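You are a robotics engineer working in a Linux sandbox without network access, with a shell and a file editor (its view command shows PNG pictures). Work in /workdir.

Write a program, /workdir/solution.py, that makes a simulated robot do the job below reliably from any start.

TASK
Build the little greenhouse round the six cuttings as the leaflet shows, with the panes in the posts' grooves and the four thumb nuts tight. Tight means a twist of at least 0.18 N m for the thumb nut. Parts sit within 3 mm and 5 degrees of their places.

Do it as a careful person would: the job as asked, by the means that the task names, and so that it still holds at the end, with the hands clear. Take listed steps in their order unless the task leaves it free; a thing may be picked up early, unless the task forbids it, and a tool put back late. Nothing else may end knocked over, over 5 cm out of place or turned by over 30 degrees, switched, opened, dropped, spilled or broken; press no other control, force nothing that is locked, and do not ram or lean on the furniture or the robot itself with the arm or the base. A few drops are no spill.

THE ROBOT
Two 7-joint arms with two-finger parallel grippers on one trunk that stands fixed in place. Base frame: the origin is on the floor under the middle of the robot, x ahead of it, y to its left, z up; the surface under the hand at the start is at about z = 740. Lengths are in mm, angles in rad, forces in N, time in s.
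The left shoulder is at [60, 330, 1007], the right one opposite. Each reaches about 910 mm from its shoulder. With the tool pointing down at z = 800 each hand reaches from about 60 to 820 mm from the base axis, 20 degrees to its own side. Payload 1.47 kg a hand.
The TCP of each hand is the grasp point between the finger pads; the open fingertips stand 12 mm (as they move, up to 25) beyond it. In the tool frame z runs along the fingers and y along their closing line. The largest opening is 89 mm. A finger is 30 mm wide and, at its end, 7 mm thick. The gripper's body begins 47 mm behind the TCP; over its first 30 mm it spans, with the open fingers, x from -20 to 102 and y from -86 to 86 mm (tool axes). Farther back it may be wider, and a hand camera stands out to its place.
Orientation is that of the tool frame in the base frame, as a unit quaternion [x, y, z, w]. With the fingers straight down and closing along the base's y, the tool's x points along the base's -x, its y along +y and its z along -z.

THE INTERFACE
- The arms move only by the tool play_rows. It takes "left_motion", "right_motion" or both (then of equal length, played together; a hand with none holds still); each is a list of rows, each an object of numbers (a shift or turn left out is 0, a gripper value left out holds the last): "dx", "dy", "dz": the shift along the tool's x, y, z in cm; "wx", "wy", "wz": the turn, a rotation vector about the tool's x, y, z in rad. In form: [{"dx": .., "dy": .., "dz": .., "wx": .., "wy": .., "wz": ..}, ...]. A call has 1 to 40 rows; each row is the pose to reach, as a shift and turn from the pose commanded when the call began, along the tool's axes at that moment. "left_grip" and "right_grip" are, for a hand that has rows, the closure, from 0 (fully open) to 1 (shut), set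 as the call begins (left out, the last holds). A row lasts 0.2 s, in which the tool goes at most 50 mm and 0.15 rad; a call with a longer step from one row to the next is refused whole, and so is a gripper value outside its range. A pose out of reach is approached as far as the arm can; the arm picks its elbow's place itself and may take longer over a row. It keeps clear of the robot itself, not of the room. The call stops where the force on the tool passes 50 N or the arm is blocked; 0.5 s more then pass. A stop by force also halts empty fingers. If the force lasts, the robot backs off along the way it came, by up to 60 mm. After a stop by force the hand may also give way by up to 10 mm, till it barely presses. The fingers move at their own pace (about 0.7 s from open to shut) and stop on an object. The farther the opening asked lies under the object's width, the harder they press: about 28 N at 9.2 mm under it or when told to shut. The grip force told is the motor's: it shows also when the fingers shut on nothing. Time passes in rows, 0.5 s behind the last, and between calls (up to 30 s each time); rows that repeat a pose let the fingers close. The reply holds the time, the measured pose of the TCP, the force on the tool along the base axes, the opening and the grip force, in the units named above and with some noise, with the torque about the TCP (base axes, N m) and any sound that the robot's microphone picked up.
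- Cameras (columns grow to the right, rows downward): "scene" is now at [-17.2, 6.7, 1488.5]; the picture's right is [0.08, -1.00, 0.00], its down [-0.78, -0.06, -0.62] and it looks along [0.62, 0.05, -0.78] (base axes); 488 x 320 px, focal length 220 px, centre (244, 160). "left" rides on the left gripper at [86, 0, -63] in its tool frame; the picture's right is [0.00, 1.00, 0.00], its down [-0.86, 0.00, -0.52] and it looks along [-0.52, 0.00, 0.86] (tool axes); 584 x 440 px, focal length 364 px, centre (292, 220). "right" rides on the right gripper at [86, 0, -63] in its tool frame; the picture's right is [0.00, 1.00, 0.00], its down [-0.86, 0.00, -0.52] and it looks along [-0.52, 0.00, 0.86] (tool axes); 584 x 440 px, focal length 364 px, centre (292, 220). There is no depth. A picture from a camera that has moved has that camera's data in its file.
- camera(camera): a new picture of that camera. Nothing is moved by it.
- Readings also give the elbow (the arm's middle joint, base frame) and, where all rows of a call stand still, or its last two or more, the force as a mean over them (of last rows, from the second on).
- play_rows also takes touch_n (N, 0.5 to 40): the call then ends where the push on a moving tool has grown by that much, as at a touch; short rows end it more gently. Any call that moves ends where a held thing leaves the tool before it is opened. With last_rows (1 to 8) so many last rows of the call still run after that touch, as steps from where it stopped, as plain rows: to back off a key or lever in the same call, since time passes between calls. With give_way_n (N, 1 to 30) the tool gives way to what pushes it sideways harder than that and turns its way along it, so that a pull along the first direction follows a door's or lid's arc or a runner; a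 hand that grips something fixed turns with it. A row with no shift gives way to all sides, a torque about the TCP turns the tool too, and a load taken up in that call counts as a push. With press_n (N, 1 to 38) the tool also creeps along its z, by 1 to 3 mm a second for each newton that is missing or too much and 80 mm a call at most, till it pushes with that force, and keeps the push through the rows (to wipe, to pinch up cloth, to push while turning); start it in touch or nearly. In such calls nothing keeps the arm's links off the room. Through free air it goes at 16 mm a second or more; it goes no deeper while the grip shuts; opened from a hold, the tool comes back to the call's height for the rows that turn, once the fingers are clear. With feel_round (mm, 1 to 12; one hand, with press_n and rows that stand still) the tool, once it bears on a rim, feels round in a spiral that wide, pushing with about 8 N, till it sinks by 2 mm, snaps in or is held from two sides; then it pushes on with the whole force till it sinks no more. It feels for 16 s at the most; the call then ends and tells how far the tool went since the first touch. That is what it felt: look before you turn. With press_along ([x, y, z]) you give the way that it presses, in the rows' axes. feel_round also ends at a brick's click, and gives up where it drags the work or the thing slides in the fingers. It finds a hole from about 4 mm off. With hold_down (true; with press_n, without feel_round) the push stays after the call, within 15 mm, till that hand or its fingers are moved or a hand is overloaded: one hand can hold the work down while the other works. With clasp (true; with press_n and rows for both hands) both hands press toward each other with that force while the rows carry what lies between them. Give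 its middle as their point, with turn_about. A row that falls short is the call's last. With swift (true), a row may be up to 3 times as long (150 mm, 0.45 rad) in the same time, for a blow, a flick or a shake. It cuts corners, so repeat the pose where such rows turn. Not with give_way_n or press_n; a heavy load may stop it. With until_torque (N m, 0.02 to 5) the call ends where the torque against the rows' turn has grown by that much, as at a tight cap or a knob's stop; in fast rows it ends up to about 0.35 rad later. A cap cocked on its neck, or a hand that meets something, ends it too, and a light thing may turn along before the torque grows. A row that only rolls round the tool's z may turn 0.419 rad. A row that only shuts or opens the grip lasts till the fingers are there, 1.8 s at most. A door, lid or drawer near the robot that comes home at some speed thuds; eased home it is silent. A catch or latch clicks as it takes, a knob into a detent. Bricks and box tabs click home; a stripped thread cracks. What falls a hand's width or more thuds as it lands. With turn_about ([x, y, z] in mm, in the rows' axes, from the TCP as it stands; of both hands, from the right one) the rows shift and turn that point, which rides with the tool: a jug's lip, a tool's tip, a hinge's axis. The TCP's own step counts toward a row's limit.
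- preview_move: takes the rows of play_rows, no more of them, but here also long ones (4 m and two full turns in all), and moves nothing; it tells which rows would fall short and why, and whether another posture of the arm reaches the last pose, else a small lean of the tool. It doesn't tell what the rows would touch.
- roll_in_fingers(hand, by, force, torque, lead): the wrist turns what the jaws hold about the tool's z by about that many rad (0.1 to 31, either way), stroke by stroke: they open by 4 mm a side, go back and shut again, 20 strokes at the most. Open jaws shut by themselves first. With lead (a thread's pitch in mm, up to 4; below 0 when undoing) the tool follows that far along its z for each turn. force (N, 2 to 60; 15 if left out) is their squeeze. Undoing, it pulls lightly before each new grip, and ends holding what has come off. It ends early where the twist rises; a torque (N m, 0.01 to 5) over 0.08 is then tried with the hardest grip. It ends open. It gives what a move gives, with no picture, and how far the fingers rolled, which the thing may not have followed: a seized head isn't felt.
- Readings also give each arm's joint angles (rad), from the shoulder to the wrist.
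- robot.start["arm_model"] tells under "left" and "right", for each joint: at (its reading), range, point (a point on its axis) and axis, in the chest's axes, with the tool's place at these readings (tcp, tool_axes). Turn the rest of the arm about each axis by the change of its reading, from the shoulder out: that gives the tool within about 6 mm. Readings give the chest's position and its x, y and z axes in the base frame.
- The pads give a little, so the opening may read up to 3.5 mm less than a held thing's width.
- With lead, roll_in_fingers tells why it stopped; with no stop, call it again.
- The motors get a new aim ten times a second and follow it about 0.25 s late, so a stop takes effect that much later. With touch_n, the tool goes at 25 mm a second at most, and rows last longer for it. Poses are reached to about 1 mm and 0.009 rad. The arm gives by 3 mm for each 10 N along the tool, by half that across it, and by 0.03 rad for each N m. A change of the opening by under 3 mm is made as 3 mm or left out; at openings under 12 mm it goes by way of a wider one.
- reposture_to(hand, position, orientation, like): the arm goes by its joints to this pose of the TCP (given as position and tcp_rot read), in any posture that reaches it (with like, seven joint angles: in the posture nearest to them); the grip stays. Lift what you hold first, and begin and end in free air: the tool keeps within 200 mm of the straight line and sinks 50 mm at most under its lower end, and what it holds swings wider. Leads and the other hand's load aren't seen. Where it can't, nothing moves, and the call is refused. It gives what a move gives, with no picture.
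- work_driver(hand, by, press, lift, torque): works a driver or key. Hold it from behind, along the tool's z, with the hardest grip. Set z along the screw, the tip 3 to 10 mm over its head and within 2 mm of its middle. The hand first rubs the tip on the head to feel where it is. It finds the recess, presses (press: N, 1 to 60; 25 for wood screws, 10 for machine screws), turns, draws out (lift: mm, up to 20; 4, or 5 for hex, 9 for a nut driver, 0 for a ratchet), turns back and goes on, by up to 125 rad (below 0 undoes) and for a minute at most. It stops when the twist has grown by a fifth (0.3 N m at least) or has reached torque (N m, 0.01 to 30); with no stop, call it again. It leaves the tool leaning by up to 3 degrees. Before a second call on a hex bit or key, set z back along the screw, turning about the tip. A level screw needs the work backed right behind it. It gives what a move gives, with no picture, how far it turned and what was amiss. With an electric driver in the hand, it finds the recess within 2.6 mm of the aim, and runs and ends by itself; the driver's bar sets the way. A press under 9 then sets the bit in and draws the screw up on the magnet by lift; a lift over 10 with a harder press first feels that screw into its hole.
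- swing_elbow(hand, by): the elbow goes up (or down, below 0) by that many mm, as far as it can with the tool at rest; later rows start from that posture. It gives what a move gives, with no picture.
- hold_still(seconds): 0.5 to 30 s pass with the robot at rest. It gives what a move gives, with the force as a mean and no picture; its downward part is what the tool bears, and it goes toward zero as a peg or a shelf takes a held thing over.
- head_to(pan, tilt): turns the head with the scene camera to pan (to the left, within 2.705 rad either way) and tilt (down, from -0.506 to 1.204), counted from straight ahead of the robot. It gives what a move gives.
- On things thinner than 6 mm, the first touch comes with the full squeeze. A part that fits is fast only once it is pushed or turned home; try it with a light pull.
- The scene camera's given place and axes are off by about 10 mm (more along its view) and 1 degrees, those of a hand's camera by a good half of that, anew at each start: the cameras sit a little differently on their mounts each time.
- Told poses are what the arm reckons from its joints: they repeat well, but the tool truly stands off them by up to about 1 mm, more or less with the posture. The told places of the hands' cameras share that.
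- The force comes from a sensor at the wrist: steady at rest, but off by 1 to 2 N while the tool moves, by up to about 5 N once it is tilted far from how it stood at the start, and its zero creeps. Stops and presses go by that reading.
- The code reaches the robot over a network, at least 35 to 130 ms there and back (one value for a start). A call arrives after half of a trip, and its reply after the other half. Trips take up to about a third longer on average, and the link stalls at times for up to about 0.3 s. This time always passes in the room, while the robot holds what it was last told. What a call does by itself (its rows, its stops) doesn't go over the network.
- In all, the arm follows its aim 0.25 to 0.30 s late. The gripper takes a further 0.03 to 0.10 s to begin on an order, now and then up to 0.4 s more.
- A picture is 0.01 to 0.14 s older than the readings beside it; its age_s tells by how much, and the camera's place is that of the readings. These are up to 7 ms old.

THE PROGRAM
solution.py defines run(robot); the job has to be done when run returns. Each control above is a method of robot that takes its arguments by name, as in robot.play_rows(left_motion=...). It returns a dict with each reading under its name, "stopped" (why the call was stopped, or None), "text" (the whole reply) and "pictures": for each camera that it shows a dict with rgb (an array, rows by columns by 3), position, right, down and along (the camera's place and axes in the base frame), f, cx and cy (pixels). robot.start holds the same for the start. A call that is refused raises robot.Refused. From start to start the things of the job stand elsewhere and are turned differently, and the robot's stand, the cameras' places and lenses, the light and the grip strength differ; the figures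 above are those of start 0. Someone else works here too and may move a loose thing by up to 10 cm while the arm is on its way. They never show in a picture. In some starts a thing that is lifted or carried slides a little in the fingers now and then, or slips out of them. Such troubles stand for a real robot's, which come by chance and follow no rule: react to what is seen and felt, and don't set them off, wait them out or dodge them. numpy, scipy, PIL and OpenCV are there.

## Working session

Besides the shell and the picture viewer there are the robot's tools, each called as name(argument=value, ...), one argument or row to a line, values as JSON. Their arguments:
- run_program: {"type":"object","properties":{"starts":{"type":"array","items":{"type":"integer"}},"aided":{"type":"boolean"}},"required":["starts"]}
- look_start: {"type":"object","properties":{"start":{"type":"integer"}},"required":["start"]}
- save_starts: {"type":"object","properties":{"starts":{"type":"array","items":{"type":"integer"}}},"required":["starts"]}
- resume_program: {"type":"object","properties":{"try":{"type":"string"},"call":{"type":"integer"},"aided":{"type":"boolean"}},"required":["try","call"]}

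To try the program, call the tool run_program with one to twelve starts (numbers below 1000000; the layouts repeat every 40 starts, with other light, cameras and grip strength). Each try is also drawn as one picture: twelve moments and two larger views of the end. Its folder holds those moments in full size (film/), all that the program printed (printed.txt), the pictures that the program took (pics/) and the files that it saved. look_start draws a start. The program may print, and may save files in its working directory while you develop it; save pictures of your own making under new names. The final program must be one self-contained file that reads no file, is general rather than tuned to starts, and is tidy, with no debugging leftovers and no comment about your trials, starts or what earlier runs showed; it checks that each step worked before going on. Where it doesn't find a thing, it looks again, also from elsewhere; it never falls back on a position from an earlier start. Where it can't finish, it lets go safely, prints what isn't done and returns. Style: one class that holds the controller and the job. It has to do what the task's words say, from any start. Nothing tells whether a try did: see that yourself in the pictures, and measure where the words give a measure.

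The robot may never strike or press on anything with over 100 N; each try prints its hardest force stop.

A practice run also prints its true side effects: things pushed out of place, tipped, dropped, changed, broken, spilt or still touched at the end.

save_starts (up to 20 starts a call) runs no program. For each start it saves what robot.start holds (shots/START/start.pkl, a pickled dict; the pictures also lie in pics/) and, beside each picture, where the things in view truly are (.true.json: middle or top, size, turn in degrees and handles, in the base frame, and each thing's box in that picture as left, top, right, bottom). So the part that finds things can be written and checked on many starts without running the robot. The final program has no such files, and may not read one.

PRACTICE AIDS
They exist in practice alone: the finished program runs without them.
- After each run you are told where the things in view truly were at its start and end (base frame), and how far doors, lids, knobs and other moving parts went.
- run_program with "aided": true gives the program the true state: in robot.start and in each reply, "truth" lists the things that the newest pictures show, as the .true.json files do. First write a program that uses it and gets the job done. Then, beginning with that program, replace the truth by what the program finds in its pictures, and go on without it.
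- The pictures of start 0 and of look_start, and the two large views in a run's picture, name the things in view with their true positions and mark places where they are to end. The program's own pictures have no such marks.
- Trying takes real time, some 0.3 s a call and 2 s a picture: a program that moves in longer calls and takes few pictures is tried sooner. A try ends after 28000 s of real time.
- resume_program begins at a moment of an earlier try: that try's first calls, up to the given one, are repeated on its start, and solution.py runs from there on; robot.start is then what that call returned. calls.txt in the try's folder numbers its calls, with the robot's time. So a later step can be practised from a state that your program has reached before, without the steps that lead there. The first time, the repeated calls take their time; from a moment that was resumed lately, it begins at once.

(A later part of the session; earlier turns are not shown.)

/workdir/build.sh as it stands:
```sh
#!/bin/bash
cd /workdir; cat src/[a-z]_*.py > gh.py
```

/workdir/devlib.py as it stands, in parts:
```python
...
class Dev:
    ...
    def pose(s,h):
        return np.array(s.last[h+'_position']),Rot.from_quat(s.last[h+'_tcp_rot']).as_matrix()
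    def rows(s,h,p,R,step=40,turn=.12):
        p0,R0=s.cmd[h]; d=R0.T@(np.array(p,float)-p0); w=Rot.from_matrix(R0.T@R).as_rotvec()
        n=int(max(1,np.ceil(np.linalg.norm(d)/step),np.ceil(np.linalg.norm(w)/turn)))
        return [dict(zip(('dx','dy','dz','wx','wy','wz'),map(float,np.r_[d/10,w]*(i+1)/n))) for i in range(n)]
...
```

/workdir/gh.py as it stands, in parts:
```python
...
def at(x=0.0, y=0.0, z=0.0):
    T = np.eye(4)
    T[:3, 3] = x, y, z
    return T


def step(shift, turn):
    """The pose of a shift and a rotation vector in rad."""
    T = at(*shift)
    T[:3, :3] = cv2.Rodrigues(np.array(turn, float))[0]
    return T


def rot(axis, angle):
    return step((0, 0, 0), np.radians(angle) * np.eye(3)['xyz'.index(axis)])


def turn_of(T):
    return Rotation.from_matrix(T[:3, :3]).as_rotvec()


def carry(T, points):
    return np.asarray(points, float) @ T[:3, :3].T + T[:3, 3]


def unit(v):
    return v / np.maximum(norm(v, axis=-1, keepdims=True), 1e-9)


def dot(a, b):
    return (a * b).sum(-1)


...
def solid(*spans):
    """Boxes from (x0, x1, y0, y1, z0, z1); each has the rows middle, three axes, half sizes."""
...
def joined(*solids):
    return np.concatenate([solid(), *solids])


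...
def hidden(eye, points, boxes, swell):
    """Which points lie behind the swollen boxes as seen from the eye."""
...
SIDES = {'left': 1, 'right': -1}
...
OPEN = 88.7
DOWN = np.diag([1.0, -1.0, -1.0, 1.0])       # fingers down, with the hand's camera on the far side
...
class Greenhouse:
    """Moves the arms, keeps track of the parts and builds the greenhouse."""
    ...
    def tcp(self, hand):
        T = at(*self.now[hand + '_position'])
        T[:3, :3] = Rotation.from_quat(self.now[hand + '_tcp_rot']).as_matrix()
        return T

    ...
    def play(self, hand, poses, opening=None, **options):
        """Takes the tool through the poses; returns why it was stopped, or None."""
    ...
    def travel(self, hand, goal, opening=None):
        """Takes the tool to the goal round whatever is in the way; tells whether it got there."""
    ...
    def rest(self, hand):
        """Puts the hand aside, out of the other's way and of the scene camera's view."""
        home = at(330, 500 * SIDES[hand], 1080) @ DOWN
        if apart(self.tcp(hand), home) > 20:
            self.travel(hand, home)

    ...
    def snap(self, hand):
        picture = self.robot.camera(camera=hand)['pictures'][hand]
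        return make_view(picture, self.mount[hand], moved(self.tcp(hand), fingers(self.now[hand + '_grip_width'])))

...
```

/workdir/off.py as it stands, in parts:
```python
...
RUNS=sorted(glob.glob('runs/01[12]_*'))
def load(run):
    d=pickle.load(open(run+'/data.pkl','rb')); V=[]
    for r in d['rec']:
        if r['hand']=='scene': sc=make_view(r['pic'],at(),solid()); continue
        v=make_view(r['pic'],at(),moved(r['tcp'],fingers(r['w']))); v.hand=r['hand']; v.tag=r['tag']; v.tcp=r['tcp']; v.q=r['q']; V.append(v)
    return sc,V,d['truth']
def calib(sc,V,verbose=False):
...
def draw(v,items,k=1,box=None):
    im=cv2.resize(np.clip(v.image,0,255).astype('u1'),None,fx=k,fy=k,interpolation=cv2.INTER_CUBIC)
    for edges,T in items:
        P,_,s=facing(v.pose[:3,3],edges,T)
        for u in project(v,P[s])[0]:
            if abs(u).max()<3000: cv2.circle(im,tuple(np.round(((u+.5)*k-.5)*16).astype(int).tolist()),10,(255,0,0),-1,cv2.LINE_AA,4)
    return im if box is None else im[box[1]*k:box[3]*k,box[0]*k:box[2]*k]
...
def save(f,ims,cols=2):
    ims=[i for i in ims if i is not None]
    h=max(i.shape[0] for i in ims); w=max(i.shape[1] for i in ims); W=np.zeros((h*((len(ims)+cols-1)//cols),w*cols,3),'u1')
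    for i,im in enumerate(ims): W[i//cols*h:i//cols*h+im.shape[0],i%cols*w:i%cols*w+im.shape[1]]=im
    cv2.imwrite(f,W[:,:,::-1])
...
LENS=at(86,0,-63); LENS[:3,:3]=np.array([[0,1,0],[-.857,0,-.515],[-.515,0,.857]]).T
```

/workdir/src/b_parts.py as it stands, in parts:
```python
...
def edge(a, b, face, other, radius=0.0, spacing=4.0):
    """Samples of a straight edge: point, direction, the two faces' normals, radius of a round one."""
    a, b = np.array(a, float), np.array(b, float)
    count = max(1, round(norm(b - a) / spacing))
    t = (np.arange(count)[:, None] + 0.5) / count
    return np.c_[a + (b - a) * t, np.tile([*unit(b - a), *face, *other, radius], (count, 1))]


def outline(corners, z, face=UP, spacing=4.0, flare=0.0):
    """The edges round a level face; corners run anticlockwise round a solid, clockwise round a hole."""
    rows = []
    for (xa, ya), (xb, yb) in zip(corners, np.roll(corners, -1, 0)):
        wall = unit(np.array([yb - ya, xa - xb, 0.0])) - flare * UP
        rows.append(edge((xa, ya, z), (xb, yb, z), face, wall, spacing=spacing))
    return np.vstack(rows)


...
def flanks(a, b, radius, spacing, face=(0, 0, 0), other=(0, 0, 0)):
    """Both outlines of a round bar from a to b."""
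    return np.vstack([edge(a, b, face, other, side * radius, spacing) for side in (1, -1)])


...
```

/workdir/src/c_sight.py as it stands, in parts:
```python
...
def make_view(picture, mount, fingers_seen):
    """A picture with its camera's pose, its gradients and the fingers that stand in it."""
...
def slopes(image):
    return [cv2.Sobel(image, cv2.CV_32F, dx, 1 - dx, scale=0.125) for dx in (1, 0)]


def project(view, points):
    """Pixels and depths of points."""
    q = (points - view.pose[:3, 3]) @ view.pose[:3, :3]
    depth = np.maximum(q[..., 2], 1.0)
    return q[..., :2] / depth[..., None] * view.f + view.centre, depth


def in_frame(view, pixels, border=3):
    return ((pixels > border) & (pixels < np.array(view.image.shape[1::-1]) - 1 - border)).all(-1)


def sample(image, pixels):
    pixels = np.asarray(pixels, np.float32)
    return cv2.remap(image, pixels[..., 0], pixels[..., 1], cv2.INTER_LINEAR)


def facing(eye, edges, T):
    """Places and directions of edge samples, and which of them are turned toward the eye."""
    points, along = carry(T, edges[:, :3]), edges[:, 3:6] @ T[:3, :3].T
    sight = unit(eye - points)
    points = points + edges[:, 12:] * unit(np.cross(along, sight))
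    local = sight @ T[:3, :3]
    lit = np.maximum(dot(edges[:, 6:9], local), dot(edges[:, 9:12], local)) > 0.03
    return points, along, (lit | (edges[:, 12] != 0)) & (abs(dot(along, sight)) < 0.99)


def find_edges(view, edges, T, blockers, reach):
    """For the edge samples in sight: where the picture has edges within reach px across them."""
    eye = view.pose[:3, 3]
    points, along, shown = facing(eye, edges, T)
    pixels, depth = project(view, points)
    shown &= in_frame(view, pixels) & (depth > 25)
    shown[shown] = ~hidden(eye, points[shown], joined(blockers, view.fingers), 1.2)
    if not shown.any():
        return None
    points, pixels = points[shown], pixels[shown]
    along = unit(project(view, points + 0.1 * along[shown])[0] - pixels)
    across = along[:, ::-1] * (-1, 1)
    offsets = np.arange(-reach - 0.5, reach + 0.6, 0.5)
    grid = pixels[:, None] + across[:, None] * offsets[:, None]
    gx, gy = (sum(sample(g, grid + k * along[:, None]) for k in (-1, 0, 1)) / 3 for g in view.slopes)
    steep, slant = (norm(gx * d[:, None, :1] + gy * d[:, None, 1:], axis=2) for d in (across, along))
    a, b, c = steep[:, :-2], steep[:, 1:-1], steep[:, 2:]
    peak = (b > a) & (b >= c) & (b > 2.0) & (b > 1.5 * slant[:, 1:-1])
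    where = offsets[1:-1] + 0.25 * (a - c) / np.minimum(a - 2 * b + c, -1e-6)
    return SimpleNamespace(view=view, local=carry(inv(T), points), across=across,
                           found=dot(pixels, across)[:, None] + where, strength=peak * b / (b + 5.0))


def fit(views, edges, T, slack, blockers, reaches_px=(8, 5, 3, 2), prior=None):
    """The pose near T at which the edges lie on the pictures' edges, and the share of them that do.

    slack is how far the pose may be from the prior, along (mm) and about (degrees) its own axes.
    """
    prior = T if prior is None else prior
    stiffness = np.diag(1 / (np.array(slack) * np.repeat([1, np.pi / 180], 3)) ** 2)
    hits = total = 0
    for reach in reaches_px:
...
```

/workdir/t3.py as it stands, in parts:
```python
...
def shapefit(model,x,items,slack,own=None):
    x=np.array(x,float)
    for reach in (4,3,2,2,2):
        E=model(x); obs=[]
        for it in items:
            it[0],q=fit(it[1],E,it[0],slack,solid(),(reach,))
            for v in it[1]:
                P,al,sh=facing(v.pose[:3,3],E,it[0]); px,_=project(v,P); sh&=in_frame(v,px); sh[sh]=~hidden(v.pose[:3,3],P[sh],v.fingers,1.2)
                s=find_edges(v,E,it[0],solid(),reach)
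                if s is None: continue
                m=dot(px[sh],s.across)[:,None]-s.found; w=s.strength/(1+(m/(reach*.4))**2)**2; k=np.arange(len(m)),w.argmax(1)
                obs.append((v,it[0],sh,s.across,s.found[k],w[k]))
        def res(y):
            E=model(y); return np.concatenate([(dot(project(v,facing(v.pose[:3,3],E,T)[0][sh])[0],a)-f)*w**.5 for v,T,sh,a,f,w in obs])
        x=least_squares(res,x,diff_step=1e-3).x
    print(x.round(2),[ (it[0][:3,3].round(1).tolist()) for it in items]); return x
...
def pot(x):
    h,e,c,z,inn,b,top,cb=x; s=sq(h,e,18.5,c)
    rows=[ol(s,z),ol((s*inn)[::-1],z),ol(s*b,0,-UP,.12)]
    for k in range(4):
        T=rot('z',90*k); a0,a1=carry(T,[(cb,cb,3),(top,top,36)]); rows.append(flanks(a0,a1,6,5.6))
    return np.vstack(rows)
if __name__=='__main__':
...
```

View /workdir/v/a.png

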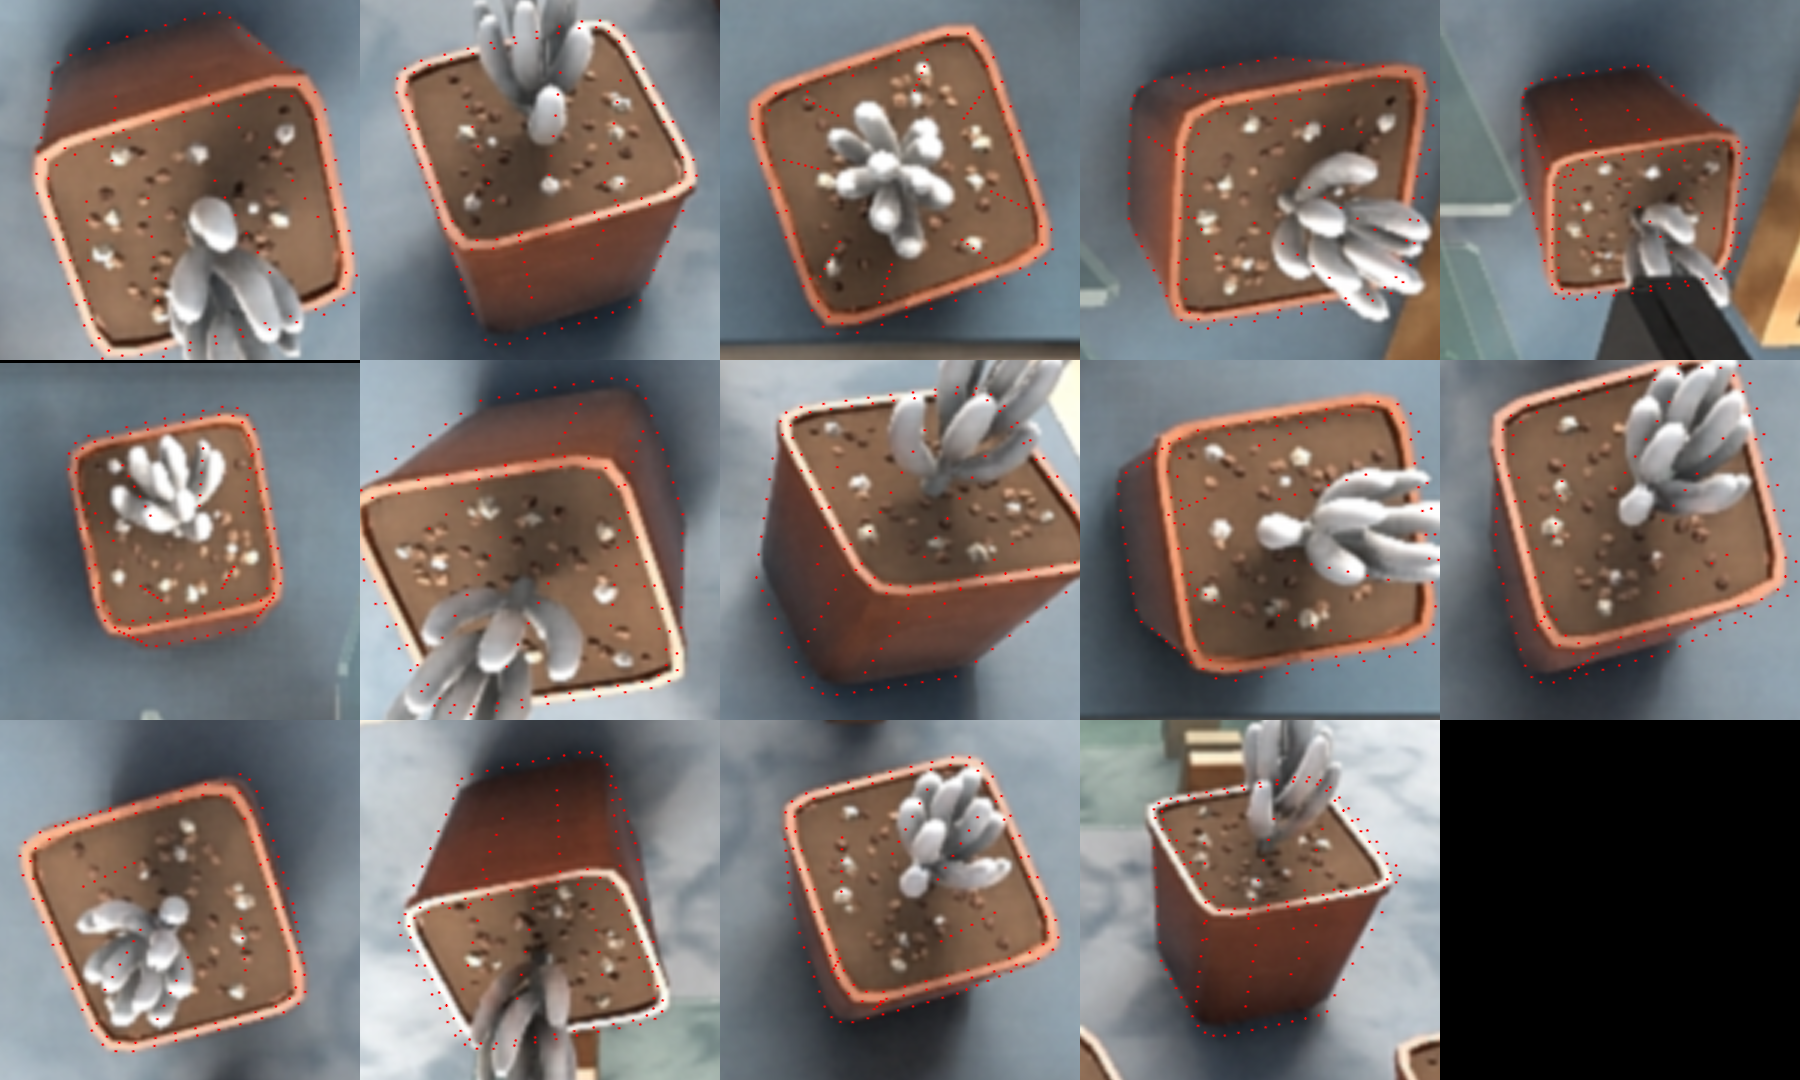

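```bash
cd /workdir; python3 - <<'E'
import re
s=open('src/b_parts.py').read()
s=s.replace('''    """Samples of a straight edge: point, direction, the two faces' normals, radius of a round one."""''','''    """Samples of a straight edge: point, direction, its two faces' normals, radius if round, and a mark."""''')
s=s.replace("*face, *other, radius], (count, 1))]","*face, *other, radius, 0], (count, 1))]")
s=s.replace('''def outline(''','''def vivid(*edges):
    """Marks edges whose part is brighter or redder than what lies beside it."""
    return np.c_[np.vstack(edges)[:, :13], np.ones(sum(map(len, edges)))]


def outline(''',1)
open('src/b_parts.py','w').write(s)
s=open('src/c_sight.py').read()
a=s.index('def facing'); b=s.index('def fit(')
s=s[:a]+'''def facing(eye, edges, T):
    """Edge samples as seen from the eye: places, directions, ways out of the part, and which show."""
    sight = unit(carry(inv(T), eye) - edges[:, :3])
    along, face, other, radius = edges[:, 3:6], edges[:, 6:9], edges[:, 9:12], edges[:, 12:13]
    flank = unit(np.cross(along, sight)) * radius
    shown = np.where(radius[:, 0] == 0, np.maximum(dot(face, sight), dot(other, sight)) > 0.03,
                     np.minimum(dot(face, flank), dot(other, flank)) >= 0)
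    out = np.where(radius == 0, np.cross(along, face) * np.sign(dot(np.cross(along, face), other))[:, None], flank)
    out = np.where((radius == 0) & (dot(face, sight)[:, None] < 0), face, out)
    turn = T[:3, :3].T
    return carry(T, edges[:, :3] + flank), along @ turn, out @ turn, shown & (abs(dot(along, sight)) < 0.99)


def find_edges(view, edges, T, blockers, reach):
    """For the edge samples in sight: where the picture has edges within reach px across them."""
    eye = view.pose[:3, 3]
    points, along, out, shown = facing(eye, edges, T)
    pixels, depth = project(view, points)
    shown &= in_frame(view, pixels) & (depth > 25)
    shown[shown] = ~hidden(eye, points[shown], joined(blockers, view.fingers), 1.2)
    if not shown.any():
        return None
    points, pixels = points[shown], pixels[shown]
    along, out = (unit(project(view, points + 0.1 * way[shown])[0] - pixels) for way in (along, out))
    across = along[:, ::-1] * (-1, 1)
    across[dot(across, out) < 0] *= -1
    offsets = np.arange(-reach - 0.5, reach + 0.6, 0.5)
    grid = pixels[:, None] + across[:, None] * offsets[:, None]
    gx, gy = (sum(sample(g, grid + k * along[:, None]) for k in (-1, 0, 1)) / 3 for g in view.slopes)
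    rise, drift = (gx * way[:, None, :1] + gy * way[:, None, 1:] for way in (across, along))
    steep = norm(rise, axis=2)
    fits = (edges[shown, 13:] == 0) | (rise.sum(2) < 0) | (rise[..., 0] < rise[..., 1] - 0.1 * steep)
    fits &= (steep > 2.0) & (steep > 1.5 * norm(drift, axis=2))
    a, b, c = steep[:, :-2], steep[:, 1:-1], steep[:, 2:]
    where = offsets[1:-1] + 0.25 * (a - c) / np.minimum(a - 2 * b + c, -1e-6)
    return SimpleNamespace(view=view, local=carry(inv(T), points), across=across, shown=shown,
                           found=dot(pixels, across)[:, None] + where,
                           strength=(fits[:, 1:-1] & (b > a) & (b >= c)) * b / (b + 5.0))


'''+s[b:]
open('src/c_sight.py','w').write(s)
s=open('off.py').read(); s=s.replace("P,_,s=facing","P,_,_,s=facing"); open('off.py','w').write(s)
s=open('t3.py').read()
s=s.replace("P,al,sh=facing(v.pose[:3,3],E,it[0]); px,_=project(v,P); sh&=in_frame(v,px); sh[sh]=~hidden(v.pose[:3,3],P[sh],v.fingers,1.2)","px,_=project(v,facing(v.pose[:3,3],E,it[0])[0])")
s=s.replace("                m=dot","                sh=s.shown; m=dot")
s=s.replace("    for k in range(4):\n        T=rot('z',90*k); a0,a1=carry(T,[(cb,cb,3),(top,top,36)]); rows.append(flanks(a0,a1,6,5.6))\n    return np.vstack(rows)","    for k in range(4):\n        T=rot('z',90*k); a0,a1,f,o=carry(T,[(cb,cb,3),(top,top,36),(1,0,-.12),(0,1,-.12)]); rows.append(flanks(a0,a1,6,5.6,f,o))\n    return vivid(*rows)")
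open('t3.py','w').write(s)
E
./build.sh; python3 t3.py
```

```text
[22.83 22.58 20.58 41.77  0.93  0.75 15.52 11.8 ] [[447.0, -222.1, 749.0], [447.6, -221.9, 749.0], [449.4, -221.9, 749.0], [646.3, -117.9, 749.0], [644.9, -116.9, 749.0], [648.4, -116.4, 749.0], [450.6, -319.2, 749.0], [451.3, -319.7, 749.0], [453.1, -319.3, 749.0], [535.5, -279.3, 749.0], [535.6, -280.7, 749.0], [533.0, -279.5, 749.0], [535.7, -280.9, 749.0], [533.8, -279.7, 749.0]]
```

View /workdir/v/a.png

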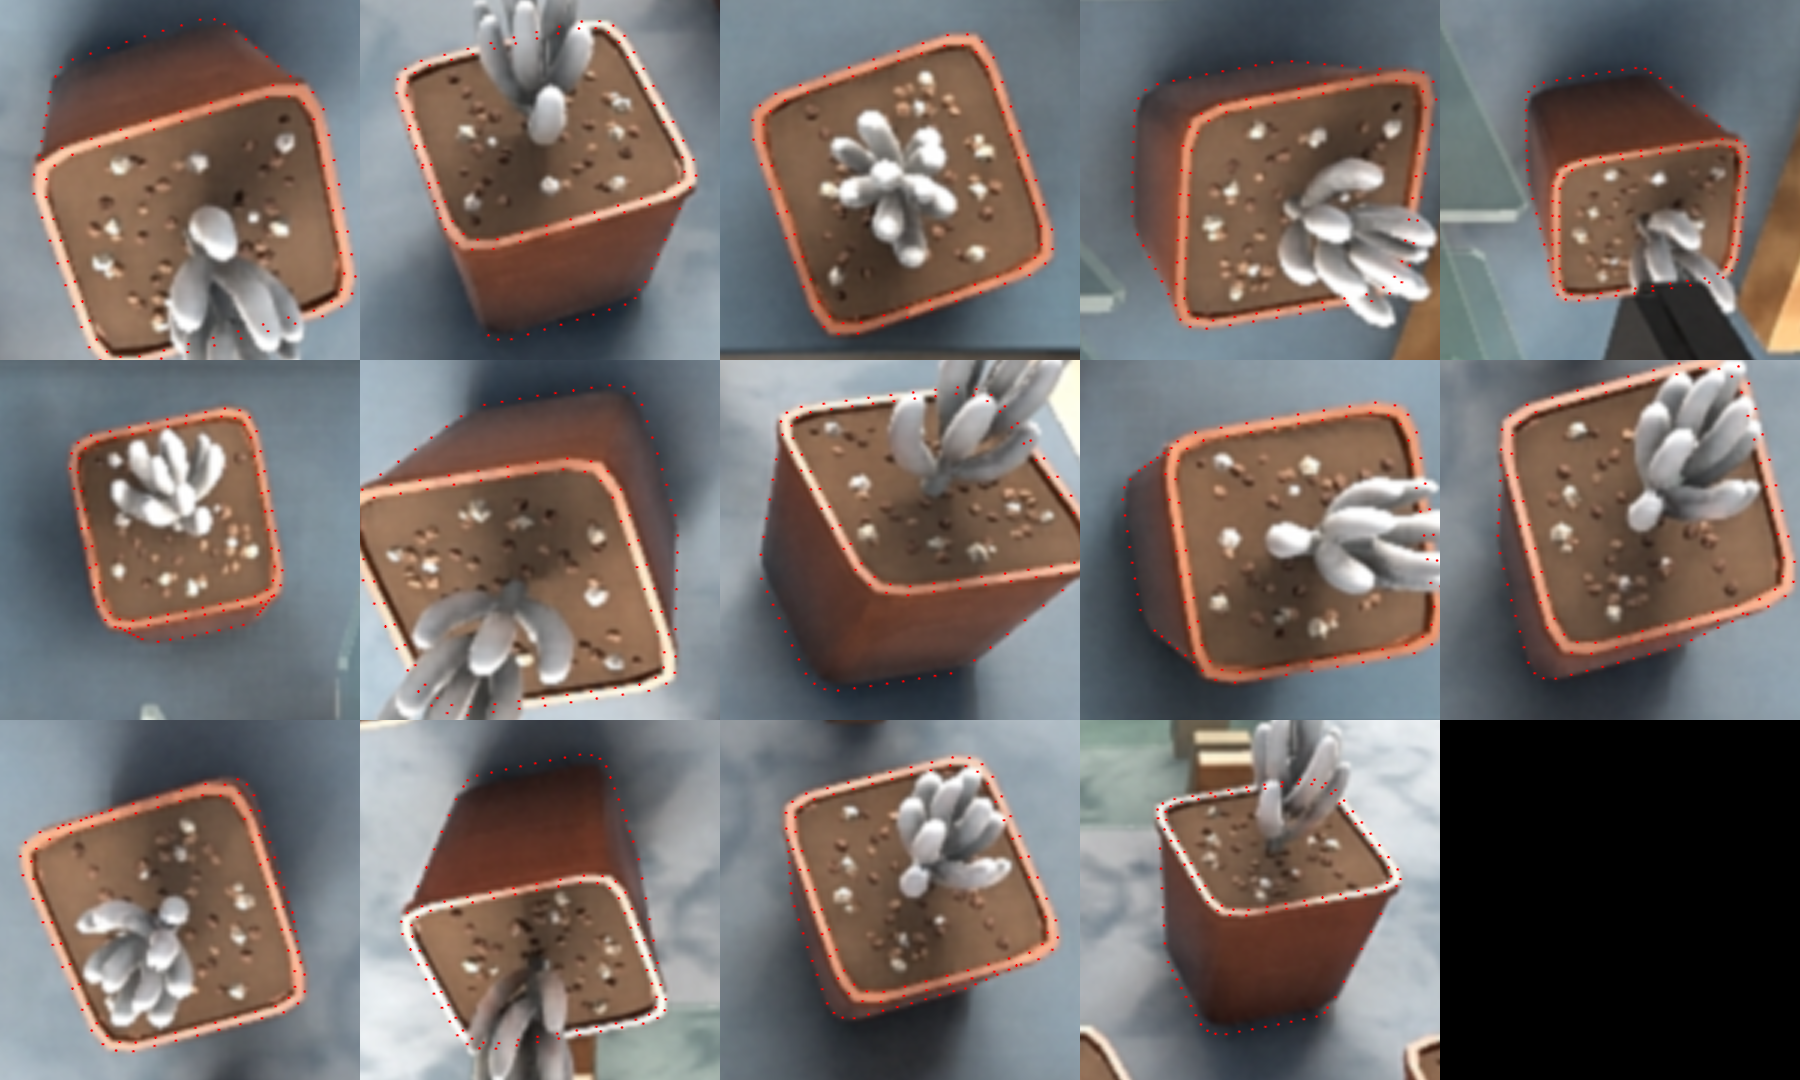

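```bash
cd /workdir; cat > t4.py <<'E'
from off import *
ims=[]
for f in ['runs/005_start0/pics/006_left.png','runs/005_start0/pics/020_left.png','runs/005_start0/pics/034_left.png','runs/012_start43/pics/027_left.png']:
    im=cv2.imread(f)[:,:,::-1]; im=(255*(im/255.)**.55).astype('u1'); ims.append(cv2.resize(im[270:,:300],None,fx=3,fy=3,interpolation=cv2.INTER_CUBIC))
save('v/a.png',ims,2)
E
python3 t4.py; grep -o "'w'.*\| w [0-9.]*" runs/005_start0/printed.txt | uniq | head -20 | tr '\n' ' '
```

```text
 w 88.7  w 66.8  w 44.9  w 26.9  w 12.8  w 0.0  w 88.7  w 48.8  w 0.0  w 88.7  w 46.1 
```

View /workdir/v/a.png

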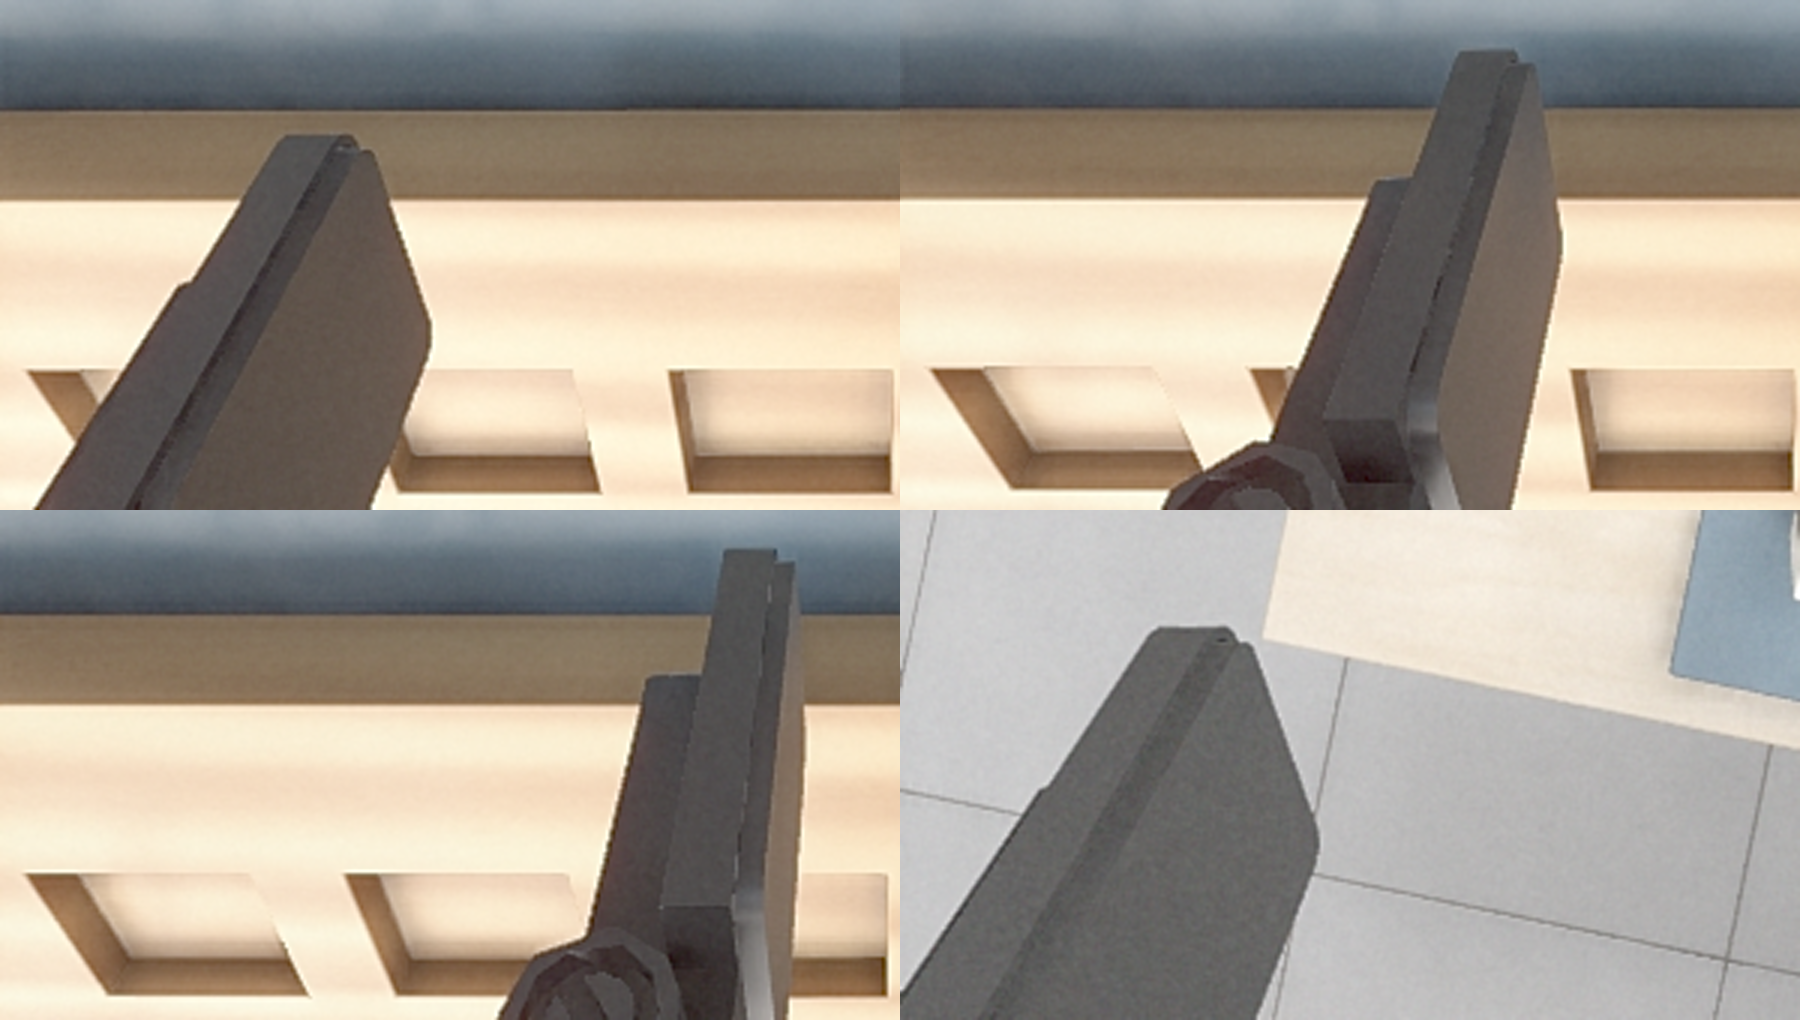

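```bash
cd /workdir; cat > t5.py <<'E'
from off import *
def fe(x,y=OPEN/2):
    zt,xf,yo,zn,ys=x; rows=[]
    for s in (1,-1):
        a=(0,-s,0)
        rows+= [edge((-10,s*y,zt),(11,s*y,zt),a,(0,0,1),spacing=2),edge((xf,s*y,zt-3),(xf,s*y,zt-15),a,(-1,0,0),spacing=1.5),
                edge((15,s*(y+yo),-3),(15,s*(y+yo),9),(1,0,0),(0,s,0),spacing=1.5),edge((15,s*(y+3),zn),(15,s*(y+6),zn),(1,0,0),(0,0,1),spacing=.75),
                edge((8,s*(y+ys),-7),(8,s*(y+ys),-20),(1,0,0),(0,s,0),spacing=1.5)]
    return np.vstack(rows)
items=[]
for run in RUNS:
    sc,V,tr=load(run); C=calib(sc,V)
    for h in SIDES:
        vs=[v for v in V if v.hand==h]; v=vs[0]; im=np.max([w.image for w in vs],0); im=np.minimum(im,150)
        items.append(SimpleNamespace(image=im,slopes=slopes(im),pose=inv(v.tcp)@v.pose,f=v.f,centre=v.centre,fingers=solid()))
x=np.array([11.5,-14.5,7,12,12.]); Ts=[at() for _ in items]
for reach in (14,10,6,3,2,2):
    obs=[]
    for i,v in enumerate(items):
        E=fe(x); Ts[i],q=fit([v],E,Ts[i],(1.5,1.5,1.5,.05,.05,.05),solid(),(reach,reach),prior=at())
        s=find_edges(v,E,Ts[i],solid(),reach); px=project(v,facing(v.pose[:3,3],E,Ts[i])[0])[0][s.shown]
        m=dot(px,s.across)[:,None]-s.found; w=s.strength/(1+(m/(reach*.5))**2)**2; k=np.arange(len(m)),w.argmax(1); obs.append((v,s,s.found[k],w[k]))
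    def res(y):
        E=fe(y[:5]); out=[y[5:]/1.5]
        for i,(v,s,f,w) in enumerate(obs): out.append((dot(project(v,E[s.shown,:3]+y[5+3*i:8+3*i])[0],s.across)-f)*w**.5)
        return np.concatenate(out)
    r=least_squares(res,np.r_[x,np.ravel([T[:3,3] for T in Ts])]); x=r.x[:5]; Ts=[at(*p) for p in r.x[5:].reshape(-1,3)]; print(x.round(2),np.median(abs(r.fun)).round(3))
print(r.x[5:].reshape(-1,3).round(1).T, r.x[5:].reshape(-1,3).mean(0))
save('v/a.png',[draw(v,[(fe(x),T)],2,(0,280,584,440)) for v,T in list(zip(items,Ts))[:4]],1)
E
python3 t5.py
```

```text
[ 10.57 -15.37   6.71   9.46  11.96] 0.378
[ 10.54 -15.41   6.67   9.36  11.95] 0.384
[ 10.54 -15.11   6.89   9.66  12.15] 0.365
[ 10.58 -14.62   7.24  10.19  12.52] 0.304
[ 10.61 -14.23   7.52  10.6   12.81] 0.212
[ 10.61 -14.18   7.55  10.65  12.86] 0.201
[[-0.2  0.5  0.6  0.2  0.1  0.2  1.2 -0.5  0.2  0.1 -0.5  0.4  0.5 -0.5
  -0.5  1.  -0.4  0.3  1.2  0.4]
 [-0.1  1.2 -0.4 -0.3  0.2 -0.3 -0.2  0.2  0.4  0.1 -0.4 -0.9 -0.2  0.3
  -0.2  0.   0.1 -0.7 -0.3 -0.6]
 [-0.5  1.7  0.2  0.2 -0.  -0.4 -0.3  0.1 -0.3 -0.1 -0.2  1.   0.  -0.2
  -0.7 -0.1  0.3 -0.4 -0.4  0.1]] [ 0.21389224 -0.09733863  0.00118984]
```

View /workdir/v/a.png

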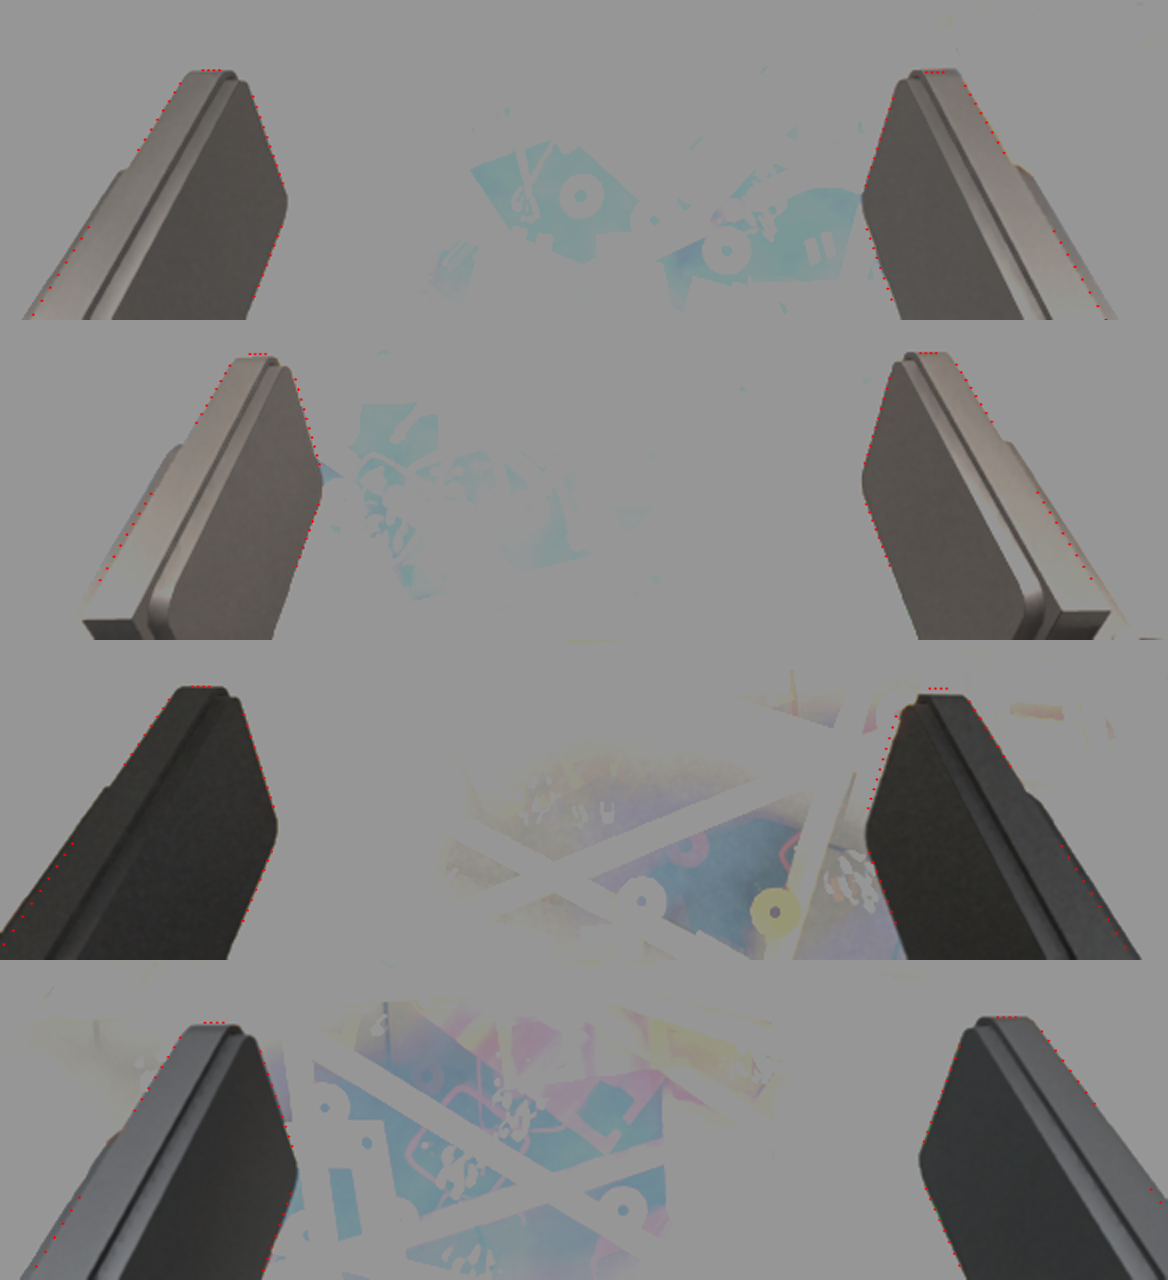

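```bash
cd /workdir; cat > t5.py <<'E'
from off import *
def fe(x,y=OPEN/2):
    zt,xf,yo,zn=x; rows=[]
    for s in (1,-1):
        a=(0,-s,0)
        rows+= [edge((-10,s*y,zt),(11,s*y,zt),a,(0,0,1),spacing=2),edge((xf,s*y,7),(xf,s*y,-7),a,(-1,0,0),spacing=1.5),
                edge((15,s*(y+yo),-3),(15,s*(y+yo),9),(1,0,0),(0,s,0),spacing=1.5),edge((15,s*(y+3),zn),(15,s*(y+6),zn),(1,0,0),(0,0,1),spacing=.75)]
    return np.vstack(rows)
items=[]
for run in RUNS:
    sc,V,tr=load(run); C=calib(sc,V)
    for h in SIDES:
        items.append([SimpleNamespace(image=v.image,slopes=v.slopes,pose=inv(v.tcp)@v.pose,f=v.f,centre=v.centre,fingers=solid()) for v in V if v.hand==h and v.tag=='cal'])
x=np.array([10.6,-14.2,7.5,10.6]); Ts=[at() for _ in items]
for reach in (8,6,3,2,2,2):
    obs=[]; qs=[]
    for i,vs in enumerate(items):
        E=fe(x); Ts[i],q=fit(vs,E,Ts[i],(1.5,1.5,1.5,.3,.3,.3),solid(),(reach,reach),prior=at()); qs.append(q)
        for v in vs[::2]:
            s=find_edges(v,E,Ts[i],solid(),reach); px=project(v,facing(v.pose[:3,3],E,Ts[i])[0])[0][s.shown]
            m=dot(px,s.across)[:,None]-s.found; w=s.strength/(1+(m/(reach*.4))**2)**2; k=np.arange(len(m)),w.argmax(1); obs.append((i,v,s,s.found[k],w[k]))
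    def res(y):
        E=fe(y[:4]); P=y[4:].reshape(-1,6); out=[np.ravel(P/(.7,.7,.7,.003,.003,.003))]; TT=[step(p[:3],p[3:]) for p in P]
        for i,v,s,f,w in obs: out.append((dot(project(v,carry(TT[i],E[s.shown,:3]))[0],s.across)-f)*w**.5)
        return np.concatenate(out)
    r=least_squares(res,np.r_[x,np.ravel([np.r_[T[:3,3],turn_of(T)] for T in Ts])],max_nfev=4,x_scale=np.r_[[1]*4,[1,1,1,.003,.003,.003]*len(Ts)]); x=r.x[:4]; P=r.x[4:].reshape(-1,6); Ts=[step(p[:3],p[3:]) for p in P]; print(x.round(2),np.median(abs(r.fun)).round(3))
np.set_printoptions(linewidth=200,suppress=True)
print((P*(1,1,1,57,57,57)).round(1).T,P.mean(0).round(3),np.round(qs,2))
E
python3 t5.py
```

```text
[ 10.74 -14.1    7.87  11.07] 0.564
[ 10.75 -14.2    7.86  11.03] 0.508
[ 10.74 -14.28   7.82  10.97] 0.352
[ 10.74 -14.3    7.81  10.95] 0.246
[ 10.74 -14.3    7.82  10.95] 0.247
[ 10.75 -14.3    7.82  10.95] 0.247
[[ 0.  -0.1  0.3  0.1 -0.   0.1  0.8 -0.8  0.3 -0.1 -0.2 -0.   0.2 -0.1 -0.6  0.1 -0.5  0.5  0.9  0.5]
 [ 0.1  0.9 -0.3  0.2  0.2 -0.2 -0.2  0.1  0.2  0.2 -0.1 -0.8  0.1  0.1 -0.1 -0.1  0.1 -0.4 -0.4 -0.6]
 [-0.5  1.9 -0.   0.1 -0.4 -0.3 -0.5  0.2 -0.  -0.1 -0.4  1.   0.1 -0.  -0.6  0.9  0.4 -1.  -0.6  0. ]
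 [ 0.2  0.2 -0.3  0.2  0.2  0.1 -0.1  0.1  0.1  0.2  0.1 -0.1 -0.  -0.1  0.1  0.1 -0.2  0.1  0.2 -0.1]
 [-0.  -0.  -0.   0.  -0.  -0.   0.   0.  -0.   0.  -0.  -0.   0.  -0.  -0.   0.  -0.   0.  -0.   0. ]
 [-0.2 -0.2  0.3 -0.2 -0.2 -0.1  0.  -0.1 -0.1 -0.2 -0.   0.1  0.   0.  -0.  -0.1  0.2 -0.  -0.1  0.1]] [ 0.07  -0.046  0.002  0.001 -0.    -0.001] [0.55 0.45 0.63 0.56 0.58 0.46 0.44 0.54 0.65 0.41 0.53 0.39 0.59 0.42 0.46 0.54 0.7  0.4  0.49 0.65]
```

```bash
cd /workdir; cat > t6.py <<'E'
from off import *
np.set_printoptions(linewidth=200,suppress=True)
for run in RUNS[:3]:
    sc,V,tr=load(run)
    for h in SIDES:
        L=np.array([np.r_[(inv(v.tcp)@v.told)[:3,3],np.degrees(turn_of(inv(LENS)@inv(v.tcp)@v.told))] for v in V if v.hand==h]); print(L.mean(0).round(2),L.std(0).round(2),V[0].f,V[-1].f)
d=pickle.load(open(RUNS[0]+'/data.pkl','rb')); print({k:v for k,v in d['rec'][3]['pic'].items() if k!='rgb'}, [r['w'] for r in d['rec']])
E
python3 t6.py; sed -i 's/pose=inv(v.tcp)@v.pose/pose=LENS@C[h][0]/' t5.py; python3 t5.py | tail -8
```

```text
[ 86.54  -0.25 -63.73  -0.14  -0.01  -0.02] [0.36 0.4  0.19 0.04 0.05 0.08] 364.4 364.4
[ 86.14  -0.02 -62.65  -0.14  -0.01  -0.01] [0.41 0.5  0.22 0.05 0.06 0.09] 364.4 364.4
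[ 86.33   0.39 -63.73  -0.13  -0.    -0.03] [0.56 0.45 0.51 0.04 0.07 0.09] 364.4 364.4
[ 85.96  -0.27 -62.87  -0.17  -0.01  -0.09] [0.21 0.31 0.37 0.07 0.04 0.07] 364.4 364.4
[ 86.63   0.18 -63.82  -0.18   0.    -0.1 ] [0.13 0.26 0.26 0.06 0.05 0.05] 364.4 364.4
[ 85.84  -0.2  -62.82  -0.17  -0.04  -0.09] [0.27 0.23 0.2  0.06 0.04 0.05] 364.4 364.4
{'position': array([ 611.4,   71.7, 1170.9]), 'right': array([-0.9666, -0.2564,  0.0014]), 'down': array([-0.2563,  0.9666, -0.0048]), 'along': array([-0.0001, -0.005 , -1.    ]), 'f': 364.4, 'cx': 292.0, 'cy': 220.0, 'age_s': 0.047} [None, 88.7, 88.7, 88.7, 88.7, 88.7, 88.7, 88.7, 88.7, 88.7, 88.7, 88.7, 88.7, 88.7, 88.7, 88.7, 88.7, 88.7, 88.7, 88.7, 88.7]
[ 11.21 -14.48   7.66  11.12] 0.094
[ 11.21 -14.48   7.66  11.12] 0.095
[[-0.2  0.4  0.5  0.5 -0.4  0.4  0.5  0.5 -0.   0.4 -0.6  0.3 -0.2  0.3 -0.4  0.8 -0.5  0.5  0.4  0.8]
 [ 0.2  0.7 -0.2  0.3 -0.2  0.3  0.  -0.1  0.2  0.3 -0.4 -0.5 -0.   0.5 -0.2  0.2 -0.1  0.   0.1 -0.9]
 [ 0.2  0.9  0.3 -0.5  0.3 -0.8  0.  -0.7  0.4 -0.6  0.4 -0.2  0.4 -0.1  0.2 -0.5  1.2 -0.8  0.3 -0.5]
 [ 0.1  0.1 -0.3  0.1  0.2  0.  -0.1  0.   0.1  0.1 -0.  -0.1 -0.   0.1 -0.1  0.  -0.2  0.1  0.1 -0.2]
 [ 0.  -0.   0.   0.   0.   0.  -0.  -0.  -0.   0.  -0.  -0.  -0.  -0.  -0.   0.  -0.   0.  -0.   0. ]
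 [-0.1 -0.2  0.4 -0.1 -0.1 -0.1  0.1 -0.1 -0.1 -0.1  0.   0.1  0.  -0.1  0.  -0.1  0.2 -0.1 -0.1  0.1]] [ 0.199  0.004  0.001  0.     0.    -0.   ] [0.84 0.85 0.86 0.86 0.84 0.83 0.82 0.84 0.81 0.82 0.8  0.8  0.86 0.82 0.86 0.86 0.85 0.86 0.86 0.85]
```

```bash
cd /workdir; cat > t6.py <<'E'
from off import *
np.set_printoptions(linewidth=200,suppress=True)
for h in SIDES:
  L=[]
  for s in range(40):
    st=pickle.load(open(f'shots/{s}/start.pkl','rb')); T=at(*st[h+'_position']); T[:3,:3]=Rotation.from_quat(st[h+'_tcp_rot']).as_matrix()
    X=inv(T)@make_view(st['pictures'][h],at(),solid()).told; L.append(np.r_[X[:3,3],np.degrees(np.arctan2(-X[0,2],X[2,2])),np.degrees(X[[0,2],0])])
  print(np.mean(L,0).round(3),np.std(L,0).round(3))
E
python3 t6.py
```

```text
[ 86.16    0.083 -63.865  31.152   0.009  -0.009] [0.234 0.24  0.19  0.058 0.064 0.061]
[ 86.167   0.024 -62.669  31.148   0.011  -0.001] [0.65  0.385 0.337 0.062 0.065 0.069]
```

```bash
cd /workdir; cat > solution.py <<'E'
import sys,pickle,time; sys.path.insert(0,'/workdir')
from gh import *
np.set_printoptions(linewidth=200,suppress=True,precision=2)
def run(robot):
    g=Greenhouse(robot); L=at(86,0,-63)@rot('y',-31.15)@rot('z',90)
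    f=open('log.txt','w')
    def d(A,B): X=inv(A)@B; return np.r_[X[:3,3],np.degrees(turn_of(X))]
    for h in SIDES: g.rest(h)
    for h,s in SIDES.items():
        for p,hd,ln in (((500,200,1000),0,0),((650,100,1000),60,0),((600,0,1000),-90,0),((750,300,1000),0,25),((450,400,1000),120,0)):
            G=at(p[0],p[1]*s,p[2])@rot('z',hd*s)@rot('y',-ln)@DOWN
            g.travel(h,G); A=g.tcp(h); c=g.snap(h).told
            g.now=robot.hold_still(seconds=1); B=g.tcp(h); c2=g.snap(h).told
            g.now=robot.hold_still(seconds=1); B2=g.tcp(h)
            print(h,p,'\n arrive',d(G,A),'creep',d(A,B),d(B,B2),'\n cam creep',d(c@inv(L),c2@inv(L)),'lens',d(B,c2@inv(L)),file=f)
            for k in range(3):
                g.play(h,[G,G]); c=g.snap(h).told; print('  settle',d(G,g.tcp(h)),'lens',d(g.tcp(h),c@inv(L)),file=f)
        g.rest(h)
    f.close()
E
```

```text
(no output)
```

run_program(
  starts=[40],
)

```text
start 40: the program ran to its end; ended at 130 s after 118 calls; force stops 0; side effects: none; picture: runs/013_start40/film.png
truly, at the start (base frame, mm): cocoon cutting middle [448.0, -222.0, 791.0], turned -71.0 degrees; cocoon cutting middle [605.0, -443.0, 773.0], turned -92.0 degrees; cocoon cutting middle [647.0, -115.0, 791.0], turned -80.0 degrees; cocoon cutting middle [451.0, -321.0, 791.0], turned -171.0 degrees; cocoon cutting middle [535.0, -281.0, 791.0], turned 105.0 degrees; cocoon cutting middle [782.0, -262.0, 791.0], turned -102.0 degrees; corner post middle [480.0, 470.0, 799.0], turned 0.0 degrees; corner post middle [480.0, 408.0, 799.0], turned -180.0 degrees; corner post middle [480.0, 346.0, 799.0], turned -90.0 degrees; corner post middle [480.0, 284.0, 799.0], turned 90.0 degrees; long pane middle [735.0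, -235.0, 796.0], turned -90.0 degrees; long pane middle [690.0, -235.0, 796.0], turned -90.0 degrees; short pane middle [645.0, -235.0, 796.0], turned -90.0 degrees; short pane middle [600.0, -235.0, 796.0], turned -90.0 degrees; greenhouse roof middle [645.0, 451.0, 765.0], turned -118.0 degrees; thumb nut middle [403.0, 78.0, 751.0], turned 154.0 degrees
truly, at the end (base frame, mm): cocoon cutting middle [448.0, -222.0, 791.0], turned -71.0 degrees; cocoon cutting middle [605.0, -443.0, 773.0], turned -92.0 degrees; cocoon cutting middle [647.0, -115.0, 791.0], turned -80.0 degrees; cocoon cutting middle [451.0, -321.0, 791.0], turned -171.0 degrees; cocoon cutting middle [535.0, -281.0, 791.0], turned 105.0 degrees; cocoon cutting middle [782.0, -262.0, 791.0], turned -102.0 degrees; corner post middle [480.0, 470.0, 799.0], turned 0.0 degrees; corner post middle [480.0, 408.0, 799.0], turned -180.0 degrees; corner post middle [480.0, 346.0, 799.0], turned -90.0 degrees; corner post middle [480.0, 284.0, 799.0], turned 90.0 degrees; long pane middle [735.0, -235.0, 796.0], turned -90.0 degrees; long pane middle [690.0, -235.0, 796.0], turned -90.0 degrees; short pane middle [645.0, -235.0, 796.0], turned -90.0 degrees; short pane middle [600.0, -235.0, 796.0], turned -90.0 degrees; greenhouse roof middle [645.0, 451.0, 765.0], turned -118.0 degrees; thumb nut middle [403.0, 78.0, 751.0], turned 154.0 degrees
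```

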